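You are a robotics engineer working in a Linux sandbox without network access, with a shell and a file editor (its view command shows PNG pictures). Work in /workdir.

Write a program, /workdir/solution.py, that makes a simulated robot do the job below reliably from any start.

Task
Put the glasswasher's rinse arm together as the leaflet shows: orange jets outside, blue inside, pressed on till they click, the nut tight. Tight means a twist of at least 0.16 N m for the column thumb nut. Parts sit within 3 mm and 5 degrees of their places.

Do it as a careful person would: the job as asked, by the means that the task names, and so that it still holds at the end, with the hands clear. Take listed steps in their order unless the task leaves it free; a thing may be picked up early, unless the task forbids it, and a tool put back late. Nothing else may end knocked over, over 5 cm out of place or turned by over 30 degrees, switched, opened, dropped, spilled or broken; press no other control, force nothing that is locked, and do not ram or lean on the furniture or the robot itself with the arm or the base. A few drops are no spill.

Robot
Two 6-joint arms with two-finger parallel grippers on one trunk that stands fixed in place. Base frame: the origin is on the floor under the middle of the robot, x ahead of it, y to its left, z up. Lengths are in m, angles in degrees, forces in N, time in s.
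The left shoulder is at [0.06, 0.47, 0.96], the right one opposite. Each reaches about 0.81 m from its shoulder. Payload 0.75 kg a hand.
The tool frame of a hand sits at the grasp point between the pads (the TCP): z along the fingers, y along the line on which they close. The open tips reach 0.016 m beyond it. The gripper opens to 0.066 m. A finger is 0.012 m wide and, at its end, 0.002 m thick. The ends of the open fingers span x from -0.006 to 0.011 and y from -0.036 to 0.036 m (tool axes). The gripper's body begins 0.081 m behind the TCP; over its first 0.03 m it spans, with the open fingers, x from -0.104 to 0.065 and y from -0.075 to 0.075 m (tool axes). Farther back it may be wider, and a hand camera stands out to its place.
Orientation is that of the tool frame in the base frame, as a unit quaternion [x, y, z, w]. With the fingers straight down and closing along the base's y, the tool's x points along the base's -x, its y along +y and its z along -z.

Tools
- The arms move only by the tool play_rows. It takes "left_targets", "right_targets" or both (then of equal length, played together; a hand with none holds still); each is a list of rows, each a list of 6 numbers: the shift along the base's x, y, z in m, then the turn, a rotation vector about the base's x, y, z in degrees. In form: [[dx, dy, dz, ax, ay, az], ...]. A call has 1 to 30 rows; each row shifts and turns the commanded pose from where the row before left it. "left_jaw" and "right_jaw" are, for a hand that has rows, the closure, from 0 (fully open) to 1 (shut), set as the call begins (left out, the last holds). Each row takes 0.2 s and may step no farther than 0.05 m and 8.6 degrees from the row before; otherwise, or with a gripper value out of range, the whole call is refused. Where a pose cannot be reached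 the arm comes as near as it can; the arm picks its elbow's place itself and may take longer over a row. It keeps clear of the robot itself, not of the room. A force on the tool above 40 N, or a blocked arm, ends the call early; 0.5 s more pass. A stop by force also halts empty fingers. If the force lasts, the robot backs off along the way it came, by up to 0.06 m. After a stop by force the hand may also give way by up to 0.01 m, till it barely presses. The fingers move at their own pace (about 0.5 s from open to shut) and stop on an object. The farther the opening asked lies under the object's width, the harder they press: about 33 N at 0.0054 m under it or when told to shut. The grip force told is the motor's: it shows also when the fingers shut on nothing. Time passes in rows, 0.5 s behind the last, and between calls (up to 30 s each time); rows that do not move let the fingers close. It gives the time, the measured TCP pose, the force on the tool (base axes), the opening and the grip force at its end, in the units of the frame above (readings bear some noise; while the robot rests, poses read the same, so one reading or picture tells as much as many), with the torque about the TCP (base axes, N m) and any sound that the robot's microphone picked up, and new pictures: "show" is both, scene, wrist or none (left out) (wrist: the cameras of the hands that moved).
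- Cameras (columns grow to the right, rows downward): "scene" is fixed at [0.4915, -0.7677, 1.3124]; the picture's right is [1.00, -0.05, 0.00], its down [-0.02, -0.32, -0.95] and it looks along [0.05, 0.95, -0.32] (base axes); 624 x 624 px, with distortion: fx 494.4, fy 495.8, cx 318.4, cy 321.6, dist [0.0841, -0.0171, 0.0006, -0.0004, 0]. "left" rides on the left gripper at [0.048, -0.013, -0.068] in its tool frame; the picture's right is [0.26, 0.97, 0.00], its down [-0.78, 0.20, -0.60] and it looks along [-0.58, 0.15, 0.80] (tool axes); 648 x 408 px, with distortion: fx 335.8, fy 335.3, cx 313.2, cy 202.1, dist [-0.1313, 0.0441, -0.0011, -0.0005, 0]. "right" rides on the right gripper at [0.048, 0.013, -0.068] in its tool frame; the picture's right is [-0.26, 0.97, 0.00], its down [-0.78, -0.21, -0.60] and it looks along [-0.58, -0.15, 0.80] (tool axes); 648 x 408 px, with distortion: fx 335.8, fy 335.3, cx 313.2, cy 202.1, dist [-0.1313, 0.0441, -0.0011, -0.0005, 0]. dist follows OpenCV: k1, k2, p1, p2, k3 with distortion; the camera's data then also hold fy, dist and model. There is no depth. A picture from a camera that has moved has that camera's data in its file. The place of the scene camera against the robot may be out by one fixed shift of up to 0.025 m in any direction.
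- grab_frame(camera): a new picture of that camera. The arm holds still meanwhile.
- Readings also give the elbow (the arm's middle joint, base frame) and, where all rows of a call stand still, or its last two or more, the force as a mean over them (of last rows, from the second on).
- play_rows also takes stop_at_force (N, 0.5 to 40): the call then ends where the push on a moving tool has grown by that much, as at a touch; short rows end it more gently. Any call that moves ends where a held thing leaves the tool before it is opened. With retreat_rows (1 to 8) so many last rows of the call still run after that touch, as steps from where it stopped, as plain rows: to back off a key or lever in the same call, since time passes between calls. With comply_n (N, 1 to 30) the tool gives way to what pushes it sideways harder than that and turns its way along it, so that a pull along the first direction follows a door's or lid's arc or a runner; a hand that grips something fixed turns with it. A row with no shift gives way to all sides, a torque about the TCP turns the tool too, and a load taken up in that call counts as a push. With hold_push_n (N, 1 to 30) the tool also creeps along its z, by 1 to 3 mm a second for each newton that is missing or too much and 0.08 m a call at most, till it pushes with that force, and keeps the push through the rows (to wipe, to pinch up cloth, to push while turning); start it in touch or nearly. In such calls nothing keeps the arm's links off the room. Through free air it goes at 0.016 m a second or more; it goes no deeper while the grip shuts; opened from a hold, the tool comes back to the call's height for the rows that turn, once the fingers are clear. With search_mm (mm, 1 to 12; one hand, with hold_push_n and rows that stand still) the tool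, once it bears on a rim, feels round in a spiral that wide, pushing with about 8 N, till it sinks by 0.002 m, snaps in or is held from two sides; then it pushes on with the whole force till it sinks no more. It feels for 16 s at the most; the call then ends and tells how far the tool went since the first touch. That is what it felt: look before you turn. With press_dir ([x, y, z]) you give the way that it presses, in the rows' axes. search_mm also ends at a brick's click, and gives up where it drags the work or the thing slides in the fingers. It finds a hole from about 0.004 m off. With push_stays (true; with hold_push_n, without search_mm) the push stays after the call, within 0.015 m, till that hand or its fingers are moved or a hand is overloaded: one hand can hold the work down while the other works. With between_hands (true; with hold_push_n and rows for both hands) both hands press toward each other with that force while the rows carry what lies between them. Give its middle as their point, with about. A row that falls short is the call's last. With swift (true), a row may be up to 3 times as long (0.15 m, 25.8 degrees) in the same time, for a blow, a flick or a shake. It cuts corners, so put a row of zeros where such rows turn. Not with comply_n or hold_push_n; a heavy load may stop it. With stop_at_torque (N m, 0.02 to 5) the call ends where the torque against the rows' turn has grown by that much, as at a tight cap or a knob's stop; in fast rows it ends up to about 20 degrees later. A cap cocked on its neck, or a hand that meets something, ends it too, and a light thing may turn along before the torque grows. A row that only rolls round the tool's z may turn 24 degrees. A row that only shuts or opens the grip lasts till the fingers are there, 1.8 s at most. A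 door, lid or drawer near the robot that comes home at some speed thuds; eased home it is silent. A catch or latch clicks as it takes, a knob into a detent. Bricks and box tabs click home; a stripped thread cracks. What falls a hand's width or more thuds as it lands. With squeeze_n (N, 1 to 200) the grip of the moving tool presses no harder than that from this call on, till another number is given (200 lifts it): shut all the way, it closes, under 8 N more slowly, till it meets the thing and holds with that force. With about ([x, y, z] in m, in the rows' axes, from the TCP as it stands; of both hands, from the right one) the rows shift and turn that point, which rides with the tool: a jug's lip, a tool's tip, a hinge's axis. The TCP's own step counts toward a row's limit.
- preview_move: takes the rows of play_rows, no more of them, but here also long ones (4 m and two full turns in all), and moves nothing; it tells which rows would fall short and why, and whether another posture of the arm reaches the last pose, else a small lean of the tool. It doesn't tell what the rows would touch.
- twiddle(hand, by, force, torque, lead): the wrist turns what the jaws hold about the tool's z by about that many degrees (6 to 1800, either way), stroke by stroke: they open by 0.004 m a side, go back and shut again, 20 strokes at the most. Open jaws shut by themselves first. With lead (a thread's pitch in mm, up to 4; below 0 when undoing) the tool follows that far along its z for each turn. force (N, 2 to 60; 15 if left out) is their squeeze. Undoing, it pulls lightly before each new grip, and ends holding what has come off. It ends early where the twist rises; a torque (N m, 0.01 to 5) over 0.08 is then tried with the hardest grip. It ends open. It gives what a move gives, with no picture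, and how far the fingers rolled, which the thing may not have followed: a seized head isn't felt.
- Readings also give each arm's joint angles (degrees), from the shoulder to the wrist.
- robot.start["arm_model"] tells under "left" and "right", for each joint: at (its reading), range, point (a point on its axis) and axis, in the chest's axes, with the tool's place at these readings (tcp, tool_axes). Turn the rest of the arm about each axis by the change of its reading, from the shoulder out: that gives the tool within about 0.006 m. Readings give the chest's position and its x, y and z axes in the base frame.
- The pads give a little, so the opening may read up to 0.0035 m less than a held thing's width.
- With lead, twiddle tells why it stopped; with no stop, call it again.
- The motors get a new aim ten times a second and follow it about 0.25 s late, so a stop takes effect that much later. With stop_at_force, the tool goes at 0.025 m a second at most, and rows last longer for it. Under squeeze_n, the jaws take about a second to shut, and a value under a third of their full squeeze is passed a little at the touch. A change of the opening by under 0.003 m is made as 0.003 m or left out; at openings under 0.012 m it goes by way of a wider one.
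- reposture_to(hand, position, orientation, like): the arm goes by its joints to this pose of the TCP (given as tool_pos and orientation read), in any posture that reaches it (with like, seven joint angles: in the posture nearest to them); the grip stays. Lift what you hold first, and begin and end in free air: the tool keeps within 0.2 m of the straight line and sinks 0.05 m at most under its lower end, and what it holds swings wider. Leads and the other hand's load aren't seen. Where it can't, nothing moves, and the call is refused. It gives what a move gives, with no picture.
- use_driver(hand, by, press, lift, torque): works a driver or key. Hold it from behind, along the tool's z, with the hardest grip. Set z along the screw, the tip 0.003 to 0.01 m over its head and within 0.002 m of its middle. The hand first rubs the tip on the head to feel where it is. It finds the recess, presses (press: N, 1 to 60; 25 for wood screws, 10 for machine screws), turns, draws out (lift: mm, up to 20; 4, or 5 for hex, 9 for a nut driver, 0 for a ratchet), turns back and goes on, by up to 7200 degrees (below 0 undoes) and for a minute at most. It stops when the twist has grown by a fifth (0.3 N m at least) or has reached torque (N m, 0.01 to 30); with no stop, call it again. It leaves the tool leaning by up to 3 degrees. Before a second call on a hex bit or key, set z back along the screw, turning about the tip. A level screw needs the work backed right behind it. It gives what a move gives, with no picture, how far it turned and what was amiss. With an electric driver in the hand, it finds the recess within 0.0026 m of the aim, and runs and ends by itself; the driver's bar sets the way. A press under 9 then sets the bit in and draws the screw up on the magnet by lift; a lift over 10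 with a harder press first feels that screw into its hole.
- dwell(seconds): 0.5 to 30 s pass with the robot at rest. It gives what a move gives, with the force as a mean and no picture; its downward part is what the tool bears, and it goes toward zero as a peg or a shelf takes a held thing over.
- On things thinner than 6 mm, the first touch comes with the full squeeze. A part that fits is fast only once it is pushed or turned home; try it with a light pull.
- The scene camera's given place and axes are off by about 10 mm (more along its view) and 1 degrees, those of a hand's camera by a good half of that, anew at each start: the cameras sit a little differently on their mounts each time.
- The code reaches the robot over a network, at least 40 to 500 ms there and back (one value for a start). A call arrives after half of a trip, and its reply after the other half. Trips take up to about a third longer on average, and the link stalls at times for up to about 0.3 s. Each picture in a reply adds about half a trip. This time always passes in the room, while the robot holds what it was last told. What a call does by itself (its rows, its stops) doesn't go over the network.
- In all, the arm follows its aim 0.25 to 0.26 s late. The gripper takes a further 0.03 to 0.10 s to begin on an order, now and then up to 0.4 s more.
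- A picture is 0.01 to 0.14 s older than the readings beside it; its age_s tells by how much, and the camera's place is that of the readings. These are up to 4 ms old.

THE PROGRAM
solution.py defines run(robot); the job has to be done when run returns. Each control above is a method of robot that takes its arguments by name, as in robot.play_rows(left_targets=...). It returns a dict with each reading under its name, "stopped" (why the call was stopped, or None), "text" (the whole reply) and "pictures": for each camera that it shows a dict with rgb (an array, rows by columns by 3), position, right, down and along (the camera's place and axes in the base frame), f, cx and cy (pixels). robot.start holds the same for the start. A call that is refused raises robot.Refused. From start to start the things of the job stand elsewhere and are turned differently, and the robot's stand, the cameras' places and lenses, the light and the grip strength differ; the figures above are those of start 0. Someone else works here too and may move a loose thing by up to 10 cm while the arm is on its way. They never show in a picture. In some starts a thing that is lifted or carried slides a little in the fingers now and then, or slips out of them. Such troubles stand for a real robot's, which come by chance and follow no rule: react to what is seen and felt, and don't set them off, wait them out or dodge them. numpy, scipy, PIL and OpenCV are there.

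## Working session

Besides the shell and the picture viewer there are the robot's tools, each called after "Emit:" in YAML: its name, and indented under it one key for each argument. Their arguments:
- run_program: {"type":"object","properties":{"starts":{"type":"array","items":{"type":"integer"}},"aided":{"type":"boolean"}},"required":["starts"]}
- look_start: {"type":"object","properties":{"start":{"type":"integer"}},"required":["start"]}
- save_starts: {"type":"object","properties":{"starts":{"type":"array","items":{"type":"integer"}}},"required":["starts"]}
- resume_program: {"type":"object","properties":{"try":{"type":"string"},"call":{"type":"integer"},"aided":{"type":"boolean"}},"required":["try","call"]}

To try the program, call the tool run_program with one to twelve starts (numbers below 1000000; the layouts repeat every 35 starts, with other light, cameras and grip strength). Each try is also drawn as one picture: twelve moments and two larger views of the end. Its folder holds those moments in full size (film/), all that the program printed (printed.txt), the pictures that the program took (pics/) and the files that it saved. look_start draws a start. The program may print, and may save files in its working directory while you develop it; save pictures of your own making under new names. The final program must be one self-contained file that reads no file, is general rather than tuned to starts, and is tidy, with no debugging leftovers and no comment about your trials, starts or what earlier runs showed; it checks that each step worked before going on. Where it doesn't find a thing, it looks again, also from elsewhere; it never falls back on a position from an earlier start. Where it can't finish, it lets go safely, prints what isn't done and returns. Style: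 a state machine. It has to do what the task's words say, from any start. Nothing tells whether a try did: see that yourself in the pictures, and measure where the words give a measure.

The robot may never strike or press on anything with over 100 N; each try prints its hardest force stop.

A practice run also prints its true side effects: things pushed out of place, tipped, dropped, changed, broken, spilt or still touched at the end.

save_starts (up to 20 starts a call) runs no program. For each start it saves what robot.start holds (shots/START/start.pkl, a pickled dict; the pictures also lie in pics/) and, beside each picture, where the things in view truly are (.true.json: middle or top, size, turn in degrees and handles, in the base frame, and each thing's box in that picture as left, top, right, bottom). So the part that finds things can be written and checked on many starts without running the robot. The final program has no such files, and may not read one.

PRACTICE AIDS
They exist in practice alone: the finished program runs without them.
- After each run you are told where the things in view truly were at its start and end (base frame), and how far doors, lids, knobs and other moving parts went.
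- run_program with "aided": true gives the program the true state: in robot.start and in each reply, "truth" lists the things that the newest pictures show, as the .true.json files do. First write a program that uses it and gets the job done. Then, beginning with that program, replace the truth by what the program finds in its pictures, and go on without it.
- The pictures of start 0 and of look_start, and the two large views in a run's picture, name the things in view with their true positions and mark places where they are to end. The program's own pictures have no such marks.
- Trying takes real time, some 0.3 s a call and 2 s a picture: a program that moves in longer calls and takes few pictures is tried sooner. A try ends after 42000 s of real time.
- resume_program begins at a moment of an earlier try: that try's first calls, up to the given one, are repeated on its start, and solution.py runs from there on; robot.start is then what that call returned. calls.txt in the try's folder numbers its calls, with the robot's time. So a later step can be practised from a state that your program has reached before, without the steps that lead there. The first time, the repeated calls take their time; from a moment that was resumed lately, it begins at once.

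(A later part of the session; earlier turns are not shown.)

```bash
cd /workdir && cat src/50_shapes.py src/60_finding.py
```

```text
# ------------------------------------------------------------------ the parts' shapes

SOFT = 'soft'
SIGHT_STEPS = np.r_[0.6, 1.2, 2, 3, 4.5, 6, 8, 10:50:3, 50:130:6] * MM


class Turned:
    """A round piece, from the (radius, height) corners of its section in mm, bottom first and outside second.

    A soft corner shows as an edge only where it is part of the outline.
    """

    def __init__(self, corners, x=0.0):
        self.corners = np.array([c[:2] for c in corners], float) * MM
        self.soft = [len(c) > 2 for c in corners]
        self.outward = unit(np.roll(self.corners, -1, 0) - self.corners)[:, ::-1] * [1, -1]
        self.origin = np.array([x, 0, 0])
        self.rims = [self.rim(r, z, int(np.clip(r / (0.4 * MM), 10, 56))) for r, z in self.corners]
        self.cell = 0.1 * MM
        self.first = np.array([0, self.corners[:, 1].min()]) - 8 * self.cell
        cells = np.round((self.corners - self.first) / self.cell).astype(np.int32)
        cells[self.corners[:, 0] == 0, 0] = 0
        section = cv2.fillPoly(np.zeros(cells.max(0)[::-1] + 9, np.uint8), [cells], 1)
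        self.core = cv2.erode(section, np.ones((5, 5))) > 0
        self.chunks = [np.vstack([self.rim(*corner, 24)[0] for corner in pair])
                       for pair in zip(self.corners, self.corners[1:]) if pair[1][1] > pair[0][1]]

    def contains(self, points):
        p = points - self.origin
        column = np.minimum((np.hypot(p[..., 0], p[..., 1]) - self.first[0]) / self.cell, self.core.shape[1] - 1)
        row = np.clip((p[..., 2] - self.first[1]) / self.cell, 0, self.core.shape[0] - 1)
        return self.core[row.astype(int), column.astype(int)]

    def rim(self, radius, height, count):
        angles = (np.arange(count) + 0.5) * 2 * math.pi / count
        c, s = np.cos(angles), np.sin(angles)
        return np.c_[radius * c, radius * s, np.full(count, height)] + self.origin, np.c_[-s, c, 0 * c]

    def edges(self, eye):
        """Points and tangents along the rims and along the flanks as seen from the eye."""
        found = []
        ex, ey, ez = eye - self.origin
        for k, ((radius, height), (points, tangents)) in enumerate(zip(self.corners, self.rims)):
            keep = np.full(len(points), radius > 0)
            if self.soft[k]:
                out = tangents[:, 1] * ex - tangents[:, 0] * ey - radius
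                before, after = (out * n[0] + (ez - height) * n[1] for n in self.outward[[k - 1, k]])
                keep &= before * after < 0
            found.append((points[keep], tangents[keep]))
        for (r0, z0), (r1, z1) in zip(self.corners, self.corners[1:]):
            if z1 - z0 < 2 * MM:
                continue
            cosine = (r0 + (r1 - r0) / (z1 - z0) * (ez - z0)) / max(math.hypot(ex, ey), 1e-6)
            for sign in (-1, 1) if abs(cosine) < 1 else ():
                out = level(math.atan2(ey, ex) + sign * math.acos(cosine))
                found.append(line_points(out * r0 + UP * z0 + self.origin, out * r1 + UP * z1 + self.origin, 2 * MM))
        return found


class Bar:
    """A flat piece, from the corners of its convex outline and its bottom and top, all in mm."""

    def __init__(self, outline, low, high):
        self.outline, self.low, self.high = np.array(outline, float) * MM, low * MM, high * MM
        self.outward = unit(np.roll(self.outline, -1, 0) - self.outline)[:, ::-1] * [1, -1]
        self.lines = [line_points(np.r_[a, z], np.r_[b, z], 5 * MM) for z in (self.low, self.high)
                      for a, b in zip(self.outline, np.roll(self.outline, -1, 0))]
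        points = np.vstack([points for points, _ in self.lines])
        middles = np.linspace(-1, 1, 19)[1::2] * points[:, 0].max()
        self.chunks = [points[np.abs(points[:, 0] - x) < 0.7 * (middles[1] - middles[0])] for x in middles]

    def contains(self, points):
        beyond = points[..., :2] @ self.outward.T - (self.outward * self.outline).sum(1)
        return np.maximum(beyond.max(-1), np.maximum(self.low - points[..., 2], points[..., 2] - self.high)) < -0.3 * MM

    def edges(self, eye):
        return self.lines


def line_points(a, b, spacing):
    count = int(np.clip(np.linalg.norm(b - a) / spacing, 2, 60))
    return a + ((np.arange(count) + 0.5) / count)[:, None] * (b - a), np.tile(unit(b - a), (count, 1))


class Shape:
    """A part's pieces, with z along its axis. Its chunks are convex sets of points that together cover it."""

    def __init__(self, *pieces):
        self.pieces = pieces
        self.chunks = [chunk for piece in pieces for chunk in piece.chunks]
        self.skin = np.vstack(self.chunks)
        self.box = self.skin.min(0), self.skin.max(0)
        self.low, self.high = self.box[0][2], self.box[1][2]
        self.radius = np.hypot(self.skin[:, 0], self.skin[:, 1]).max()

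    def hides(self, points, eye):
        """Which of these points (in the part's axes) the part hides from the eye."""
        along = points[:, None] + unit(eye - points)[:, None] * SIGHT_STEPS[:, None]
        near = np.all((along > self.box[0]) & (along < self.box[1]), -1)
        if near.any():
            near[near] = np.any([piece.contains(along[near]) for piece in self.pieces], 0)
        return near.any(1)

    def edges(self, eye):
        return [np.vstack(column) for column in zip(*(edge for piece in self.pieces for edge in piece.edges(eye)))]

    def draw(self, mask, pose, view):
        for chunk in self.chunks:
            outline = cv2.convexHull(np.round(8 * view.project(carry(pose, chunk))).astype(np.int32))
            cv2.fillConvexPoly(mask, outline, 1, shift=3)
        return mask


def washer(radius, bore, height):
    return Shape(Turned([(bore, -height / 2), (radius, -height / 2), (radius, height / 2), (bore, height / 2)]))


COLUMN = Shape(Turned([(0, 0), (64, 0, SOFT), (63.7, 11), (24, 11, SOFT), (20, 18, SOFT), (20, 34.3), (7, 34.3, SOFT),
                       (7, 80.5, SOFT), (4, 84.4, SOFT), (4, 95.8, SOFT), (3.1, 97), (0, 97)]))
RING = washer(17, 7.45, 11.4)
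COLLAR = washer(12.9, 7.5, 9.7)
NUT = Shape(Turned([(4.3, -7.5), (10, -7.5), (10, -3.4, SOFT), (14.8, -3.4), (14.8, 7.5), (4.3, 7.5)]))
JET = Shape(Turned([(0, 0), (4.2, 0, SOFT), (4.2, -10), (7.9, -10), (8.1, 5, SOFT), (5, 10), (1.4, 10),
                    (1.4, 9.5, SOFT), (0, 9.5)]))
SPIGOTS = (-0.125, -0.065, 0.065, 0.125)
HUB = Turned([(7.45, 0, SOFT), (21, 0), (21, 26.6), (7.45, 26.6)])
BAR = Bar([(-145.5, -7.5), (-137, -13.5), (137, -13.5), (145.5, -7.5),
           (145.5, 7.5), (137, 13.5), (-137, 13.5), (-145.5, 7.5)], 1.5, 18)
ARM = Shape(HUB, BAR, *(Turned([(0, 18), (3.9, 18, SOFT), (3.9, 25.5, SOFT), (2.5, 27.3, SOFT), (1.5, 27.3),
                                (1.5, 26.8, SOFT), (0, 26.8)], x) for x in SPIGOTS))


# ------------------------------------------------------------------ fitting a shape to pictures

def freedom(shift, tilt=0.0, turn=0.0, rise=None, axes=np.eye(3)):
    """The spreads of a pose along and about some axes, as columns of steps: sideways, tilting, turning, rising."""
    spreads = [shift, shift, shift if rise is None else rise, tilt, tilt, turn]
    return (np.kron(np.eye(2), axes) * spreads)[:, np.nonzero(spreads)[0]]


def seen_edges(shape, pose, view, others=()):
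    """The shape's edges that the view shows: their points (part axes), pixels and normals in the picture."""
    eye = carry(inverse(pose), view.eye)
    points, tangents = shape.edges(eye)
    uv = view.project(carry(pose, points))
    keep = view.inside(uv, 3) & (sample(view.hidden, uv) == 0)
    keep[keep] = ~shape.hides(points[keep], eye)
    for other, other_pose in others:
        if np.linalg.norm((other_pose - pose)[:2, 3]) < shape.radius + other.radius + 0.05:
            into = inverse(other_pose)
            keep[keep] = ~other.hides(carry(into @ pose, points[keep]), carry(into, view.eye))
    points, uv = points[keep], uv[keep]
    return points, uv, unit(view.project(carry(pose, points + 1e-4 * tangents[keep])) - uv)[:, ::-1] * [-1, 1]


def slide(shape, guess, views, radius, others=(), plane=np.eye(3)[:2]):
    """The guess, slid in a plane by up to radius to where its edges best match the pictures, and how well."""
    pitch = 2.5 * min(np.linalg.norm(v.eye - guess[:3, 3]) / v.focal[0] for v in views)
    line = np.arange(-round(radius / pitch), round(radius / pitch) + 1) * pitch
    shifts = np.array([(x, y) for x in line for y in line if math.hypot(x, y) <= radius + pitch]) @ plane
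    scores, count = np.zeros(len(shifts)), 1
    for view in views:
        points, uv, normals = seen_edges(shape, guess, view, others)
        keep = slice(None, None, len(points) // 120 + 1)
        doubled = np.c_[normals[keep, 0] ** 2 - normals[keep, 1] ** 2, 2 * normals[keep, 0] * normals[keep, 1]]
        count += len(doubled)
        if len(points):
            moved = view.project(carry(guess, points[keep]).astype(np.float32) + shifts[:, None].astype(np.float32))
            scores += ((sample(view.grain, moved) * doubled).sum(2) * view.inside(moved)).sum(1) / 1000
    best = (scores - np.linalg.norm(shifts, axis=1) / radius).argmax()
    return shifted(guess, shifts[best]), scores[best] / count ** 0.7


class Fit:
    """A shape's pose that best matches the edges in some views, starting from a guess with given freedom."""

    def __init__(self, shape, guess, free, views, others=(), reaches=(12, 8, 5, 3, 3)):
        self.shape, self.guess, self.free, self.views, self.others = shape, guess, free, views, others
        self.x = np.zeros(free.shape[1])
        self.score, self.count, self.doubt = 0.0, 0, np.full(6, np.inf)
        for reach in reaches:
            if not self.improve(reach):
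                return
        self.judge()

    @property
    def pose(self):
        return nudged(self.guess, self.free @ self.x)

    def matches(self, reach):
        pose = self.pose
        for view in self.views:
            points, uv, normals = seen_edges(self.shape, pose, view, self.others)
            if len(points):
                offsets, strengths = nearest_edges(edge_strengths(view, uv, normals, reach + 1), 0.6 * reach)
                yield view, points, uv + offsets[:, None] * normals, normals, offsets, strengths

    def improve(self, reach):
        matches = list(self.matches(reach))
        if not matches:
            return False

        def misfits(x):
            pose = nudged(self.guess, self.free @ x)
            return np.concatenate([((view.project(carry(pose, points)) - found) * normals).sum(1)
                                   for view, points, found, normals, _, _ in matches])

        value, slopes = slopes_of(misfits, self.x, np.full(len(self.x), 1e-3))
        trust = np.concatenate([np.clip((m[5] - 3) / 15, 0, 1) for m in matches])
        scale, step = 0.25 * reach, np.zeros(len(self.x))
        for widen in (3, 2, 1.4, 1, 1):
            weights = trust / (1 + ((value + slopes @ step) / (scale * widen)) ** 2) ** 2 / (2 * scale) ** 2
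            normal = slopes.T @ (slopes * weights[:, None]) + np.eye(len(step))
            step = -np.linalg.solve(normal, slopes.T @ (weights * value) + self.x)
        self.x = self.x + step
        self.doubt = np.sqrt(np.diag(self.free @ np.linalg.inv(normal) @ self.free.T))
        return True

    def judge(self):
        """The score is the share of the shape's visible edges that the pictures bear out."""
        support = [np.clip((m[5] - 3) / 10, 0, 1) * np.exp(-0.5 * (m[4] / 1.2) ** 2) for m in self.matches(3)]
        self.count = sum(map(len, support))
        self.score = float(sum(s.sum() for s in support) / (self.count + 5))


# ------------------------------------------------------------------ finding things

CELL = 2 * MM
XS, YS = np.arange(0.1, 0.96, CELL), np.arange(-0.6, 0.76, CELL)
BOARD_SIZE = np.array([0.58, 0.255])
BOARD_SHAPE = Shape(Bar([(-290, -127.5), (290, -127.5), (290, 127.5), (-290, 127.5)], -0.5, 0))
PEG = Shape(Turned([(0, 0), (4, 0), (4, 7), (0, 7)]))
PEGS = np.array([[-0.125, -0.068, 0], [0.125, -0.068, 0]])


def cells_of(points):
    """Row and column of the level grid under each point."""
    return (np.clip(np.round((points[..., 0] - XS[0]) / CELL), 0, len(XS) - 1).astype(int),
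            np.clip(np.round((points[..., 1] - YS[0]) / CELL), 0, len(YS) - 1).astype(int))


def covered(view, things, margin=2):
    """Mask of the pixels that the fingers or these things (shape, pose) take up."""
    mask = np.zeros_like(view.hidden)
    for shape, pose in things:
        if (pose[:3, 3] - view.eye) @ view.camera[:3, 2] > 0:
            shape.draw(mask, pose, view)
    return view.hidden | cv2.dilate(mask, np.ones((2 * margin + 1,) * 2))


def evidence(views, colours, height, others=(), stride=1):
    """Per cell of the level grid, the share of the views that show one of these colours there.

    On the finest grid, which is for small parts, only what differs from its surroundings counts.
    """
    xs, ys = XS[::stride], YS[::stride]
    votes, looks = np.zeros((2, len(xs), len(ys)), np.float32)
    for view in views:
        uv, seen = top_down(view, xs, ys, height)
        shown = sample(np.isin(view.colours, colours).astype(np.float32), uv)
        if stride == 1:
            rgb = sample(view.rgb, uv)
            shown *= np.clip(cv2.absdiff(rgb, cv2.medianBlur(rgb, 29)).max(2) / np.float32(25) - 0.6, 0, 1)
        steep = 1 / (1 + ((xs[:, None] - view.eye[0]) ** 2 + (ys - view.eye[1]) ** 2) / (view.eye[2] - height) ** 2)
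        weight = steep * (seen & (steep > 0.12) & (sample(covered(view, others), uv) == 0))
        votes += weight * shown
        looks += weight
    return votes / (looks + 0.05)


def standing_out(shown, size, margin, angles=(0.0,), stride=1, count=5):
    """Where a patch of this size (a diameter, or length and width) most stands out: score, place and angle."""
    reach = round((np.max(size) / 2 + margin) * 1.1 / (CELL * stride))
    x, y = np.mgrid[-reach:reach + 1, -reach:reach + 1] * CELL * stride
    scores = []
    for a in angles:
        along, across = x * math.cos(a) + y * math.sin(a), y * math.cos(a) - x * math.sin(a)
        beyond = np.hypot(x, y) - size / 2 if np.isscalar(size) else \
            np.maximum(np.abs(along) - size[0] / 2, np.abs(across) - size[1] / 2)
        inner, outer = beyond <= 0, (beyond > 0) & (beyond < margin)
        scores.append(cv2.filter2D(shown, -1, (inner / inner.sum() - outer / outer.sum()).astype(np.float32)))
    best = np.max(scores, 0)
    rows, columns = np.nonzero((best == cv2.dilate(best, np.ones((9, 9)))) & (best > 0.1))
    peaks = sorted(zip(best[rows, columns], rows, columns), reverse=True)[:count]
    return [(score, np.array([XS[i * stride], YS[j * stride], BOARD]), angles[np.argmax([s[i, j] for s in scores])])
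            for score, i, j in peaks]


def best_views(views, shape, pose, count):
    """The views that show most of a thing, from near."""
    def worth(view):
        uv = view.project(carry(pose, shape.skin[::7]))
        shown = np.mean(view.inside(uv) & (sample(view.hidden, uv) == 0))
        return shown ** 2 / np.linalg.norm(view.eye - pose[:3, 3])
    ranked = sorted(views, key=worth, reverse=True)[:count]
    return [view for view in ranked if worth(view) > 0.35 * worth(ranked[0]) > 0]


class Board:
    """The green board on the top: the ground that the parts lie on."""

    def __init__(self, pose):
        self.pose = pose

    @classmethod
    def find(cls, views):
        shown = evidence(views, (GREEN,), BOARD, stride=3)
        for score, place, angle in standing_out(shown, BOARD_SIZE, 0.03, np.radians(np.arange(-130, -49, 2.5)), 3, 1):
            if score > 0.5:
                guess = frame(rot_z(angle), place)
                return cls(Fit(BOARD_SHAPE, guess, freedom(0.005, turn=0.03, rise=0), views, reaches=(10, 6, 4)).pose)
        return None

    def beyond(self, points):
        """How far outside the board's edge the points lie; below zero on it."""
        return (np.abs(carry(inverse(self.pose), points)[..., :2]) - BOARD_SIZE / 2).max(-1)

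    def rest(self, shape, pose, eye=None):
        """The pose, moved up or down (or along the line of sight) till the shape rests on the board or the top."""
        way = UP if eye is None else (eye - pose[:3, 3]) / max(eye[2] - pose[2, 3], 0.03)
        for _ in range(3):
            skin = carry(pose, shape.skin)
            ground = BOARD - np.clip((self.beyond(skin) + 2 * MM) / (3 * MM), 0, 1) * BOARD_THICKNESS
            pose = shifted(pose, way * (ground - skin[:, 2]).max())
        return pose


def lying(tilt, toward):
    return rot_z(toward) @ rot_y(tilt)


def tilt_of(pose):
    return angle_between(pose[:3, 2], UP)


def rested_fit(shape, guess, views, board, others):
    """Fits a thing that lies on the ground, preferring to have it flat, unless the pictures show it leaning."""
    free = Fit(shape, guess, freedom(4 * MM, 12 * DEG, 12 * DEG, 3 * MM), views, others, (8, 5, 4, 3))
    if shape in (ARM, COLUMN):
        axes = turn_onto(free.pose[:3, 2], UP) @ free.pose[:3, :3]
    else:
        axes = lying(round(tilt_of(free.pose) / (90 * DEG)) * 90 * DEG, heading(free.pose[:3, 2]))
    guess = board.rest(shape, frame(axes, free.pose[:3, 3]), views[0].eye)
    flat = Fit(shape, guess, freedom(3 * MM, 0, 8 * DEG, 1.5 * MM), views, others, (5, 3, 3))
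    guess = board.rest(shape, free.pose, views[0].eye)
    leaning = Fit(shape, guess, freedom(3 * MM, 5 * DEG, 5 * DEG, 2 * MM), views, others, (4, 3, 3))
    at_edge = np.ptp(np.sign(board.beyond(carry(leaning.pose, 1.15 * shape.skin)))) > 0
    leaning.score -= 0.04 if at_edge else 0.15
    return max(flat, leaning, key=lambda fit: fit.score)


def recognise(shape, place, angle, views, board, others):
    """The best fit of a shape near a place, out of all the ways it may lie."""
    tilts = {ARM: (), COLUMN: (10,), RING: (30, 60, 90), COLLAR: (30, 60, 90)}.get(shape, (30, 60, 90, 120, 150))
    ways = [rot_z(angle)] + [lying(t * DEG, a * DEG) for t in tilts for a in range(0, 360, 30)]
    ways += [lying(math.pi, 0)] if shape in (NUT, JET) else []
    views = best_views(views, shape, frame(ways[0], place), 4)
    if not views:
        return None
    guesses = [slide(shape, board.rest(shape, frame(way, place)), views[:3], 10 * MM, others) for way in ways]
    guesses = [guesses[0]] + sorted(guesses[1:], key=lambda g: -g[1])[:4]
    return max((rested_fit(shape, guess, views, board, others) for guess, _ in guesses), key=lambda fit: fit.score)


# How each kind of part stands out from above: size of its patch, margin round it, height, angles to try, stride.
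PATCHES = {COLUMN: (0.124, 0.02, 0.922, (0.0,), 2), ARM: ((0.28, 0.028), 0.014, 0.926, np.radians(range(0, 180, 4)), 2),
           RING: (0.032, 0.012, 0.918, (0.0,), 1), NUT: (0.028, 0.012, 0.918, (0.0,), 1),
           COLLAR: (0.026, 0.012, 0.915, (0.0,), 1), JET: (0.019, 0.012, 0.915, (0.0,), 1)}
LOOK_ALIKE = {RING: NUT, NUT: RING}
SURE = {COLUMN: 0.5, ARM: 0.55, RING: 0.66, COLLAR: 0.64, JET: 0.62, NUT: 0.62}


def search(shape, colours, views, board, others=(), wanted=1):
    """Fits of the things of this shape and colour that the views show on or near the board, the likeliest first."""
    size, margin, height, angles, stride = PATCHES[shape]
    shown = evidence(views, colours, height, others, stride)
    peaks = [peak for peak in standing_out(shown, size, margin, angles, stride, 30) if board.beyond(peak[1]) < 0.18]
    found = []
    for _, place, angle in sorted(peaks, key=lambda p: max(0, 2 * board.beyond(p[1])) - p[0])[:wanted + 5]:
        fit = recognise(shape, place, angle, views, board, others)
        if fit is None or fit.score < 0.75 * SURE[shape] or any(np.linalg.norm((f.pose - fit.pose)[:3, 3]) < 0.012 for f in found):
            continue
        rival = shape in LOOK_ALIKE and recognise(LOOK_ALIKE[shape], place, angle, views, board, others)
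        if not rival or rival.score < fit.score:
            found.append(fit)
        if sum(fit.score > SURE[shape] for fit in found) >= wanted:
            break
    return sorted(found, key=lambda fit: -fit.score)[:wanted]


def clutter_heights(views, board, things):
    """How high other things may stand round the board: behind it, and wherever the views show no bare top."""
    cells = np.stack([*np.meshgrid(XS, YS, indexing='ij'), np.zeros((len(XS), len(YS)))], -1)
    behind = carry(inverse(board.pose), cells)[..., 1] - BOARD_SIZE[1] / 2
    bare = np.kron(evidence(views, (WOOD, ORANGE, PALE), TABLE, stride=2), np.ones((2, 2)))[:len(XS), :len(YS)]
    taken = (bare < 0.4) & (board.beyond(cells) > 0.012) & (behind > -BOARD_SIZE[1] - 0.06)
    heights = np.minimum(1.3 * CELL * cv2.distanceTransform(taken.astype(np.uint8), cv2.DIST_L2, 3), 0.11)
    heights = np.maximum(heights, np.interp(behind, [0.036, 0.04, 0.08, 0.15, 0.16], [0, 0.065, 0.105, 0.105, 0.25]))
    own = np.zeros(heights.shape, np.float32)
    for shape, pose in things:
        stamp(own, shape.chunks, pose)
        heights[np.linalg.norm((cells - pose[:3, 3])[..., :2], axis=-1) < 0.06] *= 0.3
    return np.where(cv2.dilate(own, np.ones((21, 21))) > 0, TABLE, TABLE + heights).astype(np.float32)


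def stamp(heights, chunks, pose):
    """Raises a map of heights to the top of each chunk, over the chunk's outline."""
    for chunk in chunks:
        points = carry(pose, chunk)
        cells = np.stack(cells_of(points)[::-1], -1).astype(np.int32)
        low, high = cells.min(0), cells.max(0) + 1
        patch = heights[low[1]:high[1], low[0]:high[0]]
        inside = cv2.fillConvexPoly(np.zeros(patch.shape, np.uint8), cv2.convexHull(cells - low), 1)
        np.maximum(patch, inside * points[:, 2].max(), out=patch)
```

```bash
cd /workdir && cat src/70_planning.py
```

```text
# ------------------------------------------------------------------ keeping clear of things

def finger_points(corners):
    """Points on both fingers while they are shut, and the way that each moves as they open."""
    return np.vstack(both_fingers(corners, 0)), np.repeat([-0.5, 0.5], len(corners))


def along_finger(fractions):
    sections = np.vstack([FINGER_TIP + t * (FINGER_KNUCKLE - FINGER_TIP) for t in fractions])
    return np.vstack([sections, (sections[::2] + sections[1::2]) / 2])


def body_points():
    face = [(x, y) for x in np.linspace(-104, 65, 8) for y in np.linspace(-75, 75, 7)]
    points = [(x, y, -81) for x, y in face] + [(x, y, -111) for x, y in face if x in (-104, 65) or abs(y) == 75]
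    points += itertools.product((32, 64), (-29, 0, 29), (-56,))
    points += [(55 * math.cos(a), 55 * math.sin(a), z) for a in np.arange(8) * math.pi / 4 for z in (-160, -220)]
    return np.array(points) * MM, np.zeros(len(points))


HAND_POINTS = (body_points(), finger_points(along_finger((0, 0.1, 0.2))),
               finger_points(np.vstack([along_finger(np.linspace(0.33, 1, 6)), FINGER_ROOT])))
# The room kept beside and below the hand's body, its fingertips and the rest of its fingers.
TIGHT = np.array([(8, 5), (2, -3), (3, 0)]) * MM
ROOMY = np.array([(16, 12), (4, -2), (6, 3)]) * MM
TRANSIT = np.array([(22, 15), (14, 12), (14, 12)]) * MM


class Obstacles:
    """A map of how high things stand."""

    def __init__(self, heights):
        self.heights = heights
        self.widened = {}

    def under(self, points, aside=0.0):
        """The greatest height within some distance of each point."""
        cells = round(aside / CELL)
        if cells not in self.widened:
            kernel = cv2.getStructuringElement(cv2.MORPH_ELLIPSE, (2 * cells + 1,) * 2)
            self.widened[cells] = cv2.dilate(self.heights, kernel)
        return self.widened[cells][cells_of(points)]

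    def clear(self, tools, openings, margins, load=None):
        """For each tool pose, whether the hand and its load (points in tool axes) keep these margins."""
        groups = list(zip(HAND_POINTS, margins))
        if load is not None:
            groups.append(((load, np.zeros(len(load))), margins[1]))
        openings = np.broadcast_to(openings, len(tools))
        clear = np.ones(len(tools), bool)
        for (points, spread), (aside, below) in groups:
            local = np.c_[points, np.ones(len(points)), spread].astype(np.float32)
            for batch in np.array_split(np.flatnonzero(clear), clear.sum() // 2000 + 1):
                axes = np.dstack([tools[batch, :3], tools[batch, :3, 1] * openings[batch, None]]).astype(np.float32)
                world = local @ axes.transpose(0, 2, 1)
                clear[batch] = (world[..., 2] > self.under(world, aside) + below).all(1)
        return clear


def lifted(q, angle):
    """The joint readings with the whole arm raised at its shoulder."""
    return q - np.eye(6)[1] * angle


def find_route(hand, goal, obstacles, opening, load=None):
    """Corners in joint space of a free way to the goal, rising first and coming down last; None if there is none."""
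    def clear(a, b, margins):
        way = np.linspace(a, b, 2 + int(np.abs(b - a).max() / (1.5 * DEG)))
        return obstacles.clear(np.array([hand.pose_at(q) for q in way]), opening, margins, load).all()

    rises = np.radians([0, 3, 6, 10, 15, 22])
    starts, ends = ([a for a in rises if clear(lifted(q, a), lifted(q, a), TRANSIT)] for q in (hand.q, goal))
    for up, down in sorted(itertools.product(starts, ends), key=lambda pair: sum(pair) + max(pair)):
        if clear(lifted(hand.q, up), lifted(goal, down), TRANSIT):
            return [lifted(hand.q, up)] * int(up > 0) + [lifted(goal, down)] + [goal] * int(down > 0)
    return None


# ------------------------------------------------------------------ ways to hold the parts

TURNS = np.radians(np.arange(0, 360, 15))
FLIP = frame(rot_x(math.pi))


def hold_of(pitch, past, x=3.4, height=0.0, twist=0.0):
    """A part's pose in the tool frame. The fingers lean against its axis by pitch and reach past its middle (mm)."""
    axes = attitude(twist * DEG, pitch * DEG)
    return inverse(frame(axes, UP * height * MM - axes @ [x * MM, 0, FINGER_TIP[0, 2] - past * MM]))


def pitch_of(hold):
    """How far the fingers lean against the axis of the part that they hold."""
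    return np.arctan2(-hold[..., 0, 2], -hold[..., 2, 2])


class Grips:
    """The ways to hold one shape: its poses in the tool frame, its width in each, and the turns that leave it alike."""

    def __init__(self, holds, widths, turns, pitches, flips=False):
        self.holds = np.array(holds)
        self.widths = np.broadcast_to(np.array(widths) * MM, len(holds))
        self.alike = np.array([frame(rot_z(a)) @ flip for a in turns for flip in [np.eye(4), FLIP][:1 + flips]])
        self.pitches, self.flips = np.radians(pitches), flips

    def tools(self, poses, holds):
        """The tool's pose for each pose of the part, each hold and each turn."""
        return poses[:, None, None] @ self.alike @ np.linalg.inv(holds)[:, None]

    def mountable(self, holds, spare=0.0):
        pitch = pitch_of(holds)
        return (pitch > self.pitches[0] - spare) & (pitch < self.pitches[1] + spare) & (np.abs(holds[..., 1, 2]) < 0.3)


def washer_grips(width):
    holds = [hold_of(p, np.interp(abs(p), [0, 30, 45, 60, 90], [3.2, 1.7, 1.7, 3, 5])) for p in np.arange(-82.5, 91, 7.5)]
    return Grips(holds, width, TURNS, (-31, 38), flips=True)


ALL_PITCHES = np.arange(-172.5, 181, 7.5)
END_TO_END = [frame(rot_x(a * DEG), [3.4 * MM, 0, 11 * MM]) for a in (-90, 90)]
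GRIPS = {
    COLUMN: Grips([hold_of(p, 8, height=28) for p in np.arange(-7.5, 31, 7.5)], 40, TURNS, (-8, 31)),
    RING: washer_grips(34),
    COLLAR: washer_grips(25.8),
    ARM: Grips([hold_of(p, 7.7, height=16, twist=t) for p in np.arange(-22.5, 38, 7.5) for t in (-20, 0, 20)],
               42, (0, math.pi), (-23, 38)),
    JET: Grips([hold_of(p, 5.2) for p in ALL_PITCHES] + END_TO_END, [16] * len(ALL_PITCHES) + [20, 20], TURNS, (-53, 23)),
    NUT: Grips([hold_of(p, 5) if p else hold_of(0, 5.7, x=0.4) for p in ALL_PITCHES], 29.6, TURNS, (-1, 1))}


# ------------------------------------------------------------------ choosing a hand and a grasp

COMFORT = np.radians([10, 10, 20, 20, 6, 12])
WIDE_SPARE, NARROW_SPARE = 16 * MM, 9 * MM
RESTAGE = 25.0
Choice = collections.namedtuple('Choice', 'cost hand tool opening hold width seat')


def posture_costs(q):
    """Grows as joints come near the ends of their ranges; infinite where out of reach."""
    near = np.clip(1 - np.minimum(q - JOINT_MIN, JOINT_MAX - q) / COMFORT, 0, 1)
    return np.nan_to_num(8 * (near ** 2).sum(-1), nan=np.inf)


def travel_costs(hand, q):
    return np.nan_to_num(np.abs(q - hand.q).max(-1) / (80 * DEG), nan=np.inf)


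def hover_over(tools):
    """Where a hand waits above a grasp, with the place in view between its fingers."""
    return shifted(tools, 25 * MM * UP - 28 * MM * tools[..., :3, 2])


def grasp_costs(hand, obstacles, tools, widths, others, slack=0.0):
    """What each tool pose costs a hand, and how far it may open there.

    The function others gives further poses that it must be able to take on its way there.
    """
    shape = tools.shape[:-2]
    tools, widths = tools.reshape(-1, 4, 4), np.broadcast_to(widths, shape).ravel()
    costs, openings = np.full(len(tools), np.inf), widths + NARROW_SPARE
    live = np.flatnonzero((np.abs(tools[:, 2, 1]) < 0.3) & (tools[:, 2, 2] < -0.49))
    costs[live] = posture_costs(hand.joints_for(tools[live]))
    live = live[np.isfinite(costs[live])]
    for further in others(tools[live]):
        costs[live] = np.maximum(costs[live], posture_costs(hand.joints_for(further)))
    live = live[np.isfinite(costs[live])]
    live = live[obstacles.clear(tools[live], openings[live], TIGHT + slack)]
    live = live[np.all([obstacles.clear(way, openings[live], TIGHT) for way in others(tools[live])], 0)]
    roomy = obstacles.clear(tools[live], widths[live] + WIDE_SPARE, ROOMY + slack)
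    openings[live[roomy]] = widths[live[roomy]] + WIDE_SPARE
    total = np.full(len(tools), np.inf)
    total[live] = costs[live] + 6 * ~roomy + 6 * (1 + tools[live, 2, 2]) + 25 * np.abs(tools[live, 2, 1])
    return total.reshape(shape), openings.reshape(shape)


class Seat:
    """Where a part belongs: its pose there, how far it slides down to it, and what it slides onto."""
    GAP = 20 * MM
    SLACK = np.array([(0, 7), (0, -3), (0, -3)]) * MM

    def __init__(self, pose, slide, spigot=None, cost=0.0):
        self.pose, self.slide, self.spigot, self.cost = pose, slide, spigot, cost

    def lookout(self, hand, tools, shape):
        """The tool's pose above the seat and to one side, so that the part doesn't hide what it goes onto."""
        pitch = np.arcsin(-tools[..., 2, 0])
        ahead = np.interp(pitch / DEG, [-45, 0, 15, 38], [20, 24, 14, -3])[..., None] * MM
        aside = 42 * MM * (shape is ARM) * -np.sign(hand.mount[1, 3])
        return shifted(tools, UP * (self.slide + self.GAP) - ahead * unit(tools[..., :3, 0] * [1, 1, 0])
                       + aside * tools[..., :3, 1])


def stage_poses(shape, board, obstacles):
    """Poses in which a part could be laid down on free spots of the board or just in front of it, and their costs."""
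    xs, ys = np.linspace(-0.26, 0.26, 14), np.r_[-BOARD_SIZE[1] / 2 - 0.031, np.linspace(-0.102, 0.08, 5)]
    spots = carry(board.pose, [(x, y, 0) for x in xs for y in ys])
    off_board = board.beyond(spots) > 0
    spots[:, 2] = np.where(off_board, TABLE, BOARD)
    free = obstacles.under(spots, min(shape.radius, 0.02) + 0.012) < spots[:, 2] + 2 * MM
    ways = [(frame(), 0)]
    if shape in (JET, NUT):
        ways += [(frame(lying(math.pi / 2, a)), 20 * (shape is NUT)) for a in TURNS[::1 if shape is JET else 3]]
    if shape is ARM:
        ways = [(frame(rot_z(a)), 10) for a in TURNS[:12]]
    poses = np.array([shifted(way, spots[free][k] - UP * carry(way, shape.skin)[:, 2].min())
                      for way, _ in ways for k in range(free.sum())]).reshape(-1, 4, 4)
    costs = np.concatenate([cost + 4.0 * off_board[free] for _, cost in ways])
    skin = shape.skin[::len(shape.skin) // 60 + 1]
    world = skin @ poses[:, :3, :3].transpose(0, 2, 1) + poses[:, None, :3, 3]
    fits = (world[..., 2] > obstacles.under(world, 0.01) - 2 * MM).all(1)
    return poses[fits], costs[fits]


class Planner:
    """Finds the cheapest way to bring a part to one of its seats: at once, or by laying it down and taking it anew."""

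    def __init__(self, hands, board, obstacles, shape, seats):
        self.hands, self.board, self.obstacles, self.shape, self.seats = hands, board, obstacles, shape, seats
        self.grips = GRIPS[shape]

    def at_rest(self, hand, poses, holds, widths):
        tools = self.grips.tools(poses, holds)
        costs, openings = grasp_costs(hand, self.obstacles, tools, widths[:, None], lambda t: [hover_over(t)])
        return tools, costs + 6 * np.abs(holds[:, 1, 2:3]), openings

    def at_seat(self, hand, seat, holds, widths):
        def way_there(tools):
            return [shifted(tools, UP * (seat.slide + 8 * MM)), seat.lookout(hand, tools, self.shape)]

        tools = self.grips.tools(seat.pose[None], holds)[0]
        costs, openings = grasp_costs(hand, self.obstacles, tools, widths[:, None], way_there, seat.SLACK)
        costs += seat.cost + 4 * np.clip(pitch_of(holds) / (45 * DEG) + 0.3, 0, None)[:, None] ** 2
        if self.shape is NUT:
            costs += np.nan_to_num(np.abs(hand.joints_for(tools)[..., 5] - STROKE[0]) / (10 * DEG))
        return tools, costs, openings

    def direct(self):
        """Per hand and hold, what it costs to go straight to the best seat."""
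        grips = self.grips
        can = grips.mountable(grips.holds)
        costs = np.full((len(self.hands), len(can)), np.inf)
        for row, hand in zip(costs, self.hands):
            for seat in self.seats:
                row[can] = np.minimum(row[can], self.at_seat(hand, seat, grips.holds[can], grips.widths[can])[1].min(1))
        return costs

    def staged(self):
        """The stage poses, what the rest of the way costs from each, and the same per hand and hold."""
        poses, extra = stage_poses(self.shape, self.board, self.obstacles)
        extra += 12 * np.linalg.norm(poses[:, :2, 3] - self.seats[0].pose[:2, 3], axis=1)
        grasps = np.full((len(self.hands), len(poses), len(self.grips.holds)), np.inf)
        for (h, hand), first in itertools.product(enumerate(self.hands), range(0, len(poses), 50)):
            batch = slice(first, first + 50)
            grasps[h, batch] = self.at_rest(hand, poses[batch], self.grips.holds, self.grips.widths)[1].min(2)
        onward = self.direct
        for _ in range(3):
            resting = RESTAGE + extra + (grasps + onward[:, None]).min((0, 2))
            onward = np.minimum(self.direct, (grasps + resting[:, None]).min(1, initial=np.inf))
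        return poses, resting, onward

    def best_pick(self, pose, onward):
        choices = []
        for hand, rest in zip(self.hands, onward):
            tools, costs, openings = (a[0] for a in self.at_rest(hand, pose[None], self.grips.holds, self.grips.widths))
            costs = costs + rest[:, None] + travel_costs(hand, hand.joints_for(tools))
            best = np.unravel_index(costs.argmin(), costs.shape)
            choices.append(Choice(costs[best], hand, tools[best], openings[best], self.grips.holds[best[0]],
                                  self.grips.widths[best[0]], None))
        return min(choices, key=lambda choice: choice.cost)

    def pick(self, pose, roughly=False):
        """The best grasp of the part where it lies. Roughly: taking it that laying it down would always help."""
        hoped = np.minimum(self.direct, self.direct.min() + RESTAGE + 8)
        choice = self.best_pick(pose, hoped)
        direct = self.best_pick(pose, self.direct)
        return choice if roughly or direct.cost <= choice.cost < np.inf else self.best_pick(pose, self.staged[2])

    def place(self, hand, hold, width, may_mount):
        """The best place to bring the part that a hand holds."""
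        def best_of(tools, costs, openings, seat=None):
            costs = costs + travel_costs(hand, hand.joints_for(tools))
            best = np.unravel_index(costs.argmin(), costs.shape)
            return Choice(costs[best], hand, tools[best], openings[best], hold, width, seat)

        holds, widths = hold[None], np.array([width])
        choices = [best_of(*self.at_seat(hand, seat, holds, widths), seat) for seat in self.seats if may_mount]
        if not any(choice.cost < self.direct.min() + RESTAGE + 10 for choice in choices):
            poses, resting, _ = self.staged
            if len(poses):
                tools, costs, openings = self.at_rest(hand, poses, holds, widths)
                choices.append(best_of(tools, costs + np.minimum(resting, 1000)[:, None, None], openings))
        return min(choices, key=lambda choice: choice.cost, default=None)


def cheapest(hands, obstacles, tools, width, others, slack=0.0):
    """The best of some tool poses, for whichever hand."""
    choices = []
    for hand in hands:
        costs, openings = grasp_costs(hand, obstacles, tools, width, others, slack)
        costs += travel_costs(hand, hand.joints_for(tools))
        best = costs.argmin()
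        choices.append(Choice(costs[best], hand, tools[best], openings[best], frame(), width, None))
    return min(choices, key=lambda choice: choice.cost)


def plan_slide(hands, obstacles, pose, shift):
    """The grasp by which the column is best slid over the board."""
    grips = GRIPS[COLUMN]
    return cheapest(hands, obstacles, grips.tools(pose[None], grips.holds).reshape(-1, 4, 4), grips.widths[0],
                    lambda t: [hover_over(t), shifted(t, shift), shifted(t, shift + 0.06 * UP)])


def plan_touch(hands, obstacles, place, point):
    """The pose in which a point of the tool best presses on a place from above."""
    axes = [attitude(yaw, pitch) for yaw in TURNS for pitch in np.radians([-30, -15, 0, 15, 30])]
    tools = np.array([frame(a, place - a @ point) for a in axes])
    return cheapest(hands, obstacles, tools, 0.02, lambda t: [hover_over(t)], Seat.SLACK)


def look_pose(hands, obstacles, point, distance, earlier=(), near=None):
    """A hand and its joint readings for a steep, free view of a point, from elsewhere than some earlier eyes."""
    axes = np.array([attitude(yaw, pitch) for yaw in TURNS for pitch in np.radians([-30, -15, 0, 15, 30, 45])])
    options = []
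    for hand in hands:
        ray = unit(hand.mount[:3, 2] + UP * np.interp(distance, [0.15, 0.25], [0.9, 0.2]))
        eyes = point - distance * axes @ ray
        tools = np.array([frame(a, eye - a @ hand.mount[:3, 3]) for a, eye in zip(axes, eyes)])
        q = hand.joints_for(tools)
        sight = point + np.linspace(0.15, 1, 30)[:, None] * (eyes - point)[:, None]
        costs = posture_costs(q) + 15 * (1 + (axes @ ray)[:, 2]) + travel_costs(hand, q)
        costs += 20 * (sight[..., 2] < obstacles.under(sight, 0.012)).any(1)
        costs += np.where(obstacles.clear(tools, FULL_OPENING, TRANSIT), 0, np.inf)
        costs += sum(25 * np.exp(-(np.linalg.norm(eyes - eye, axis=1) / 0.08) ** 2) for eye in earlier)
        if near is not None:
            costs += np.nan_to_num(np.abs(q - near).max(1)) / (40 * DEG)
        options.append((costs.min(), hand, q[costs.argmin()]))
    cost, hand, q = min(options, key=lambda option: option[0])
    return (hand, q) if np.isfinite(cost) else (None, None)
```

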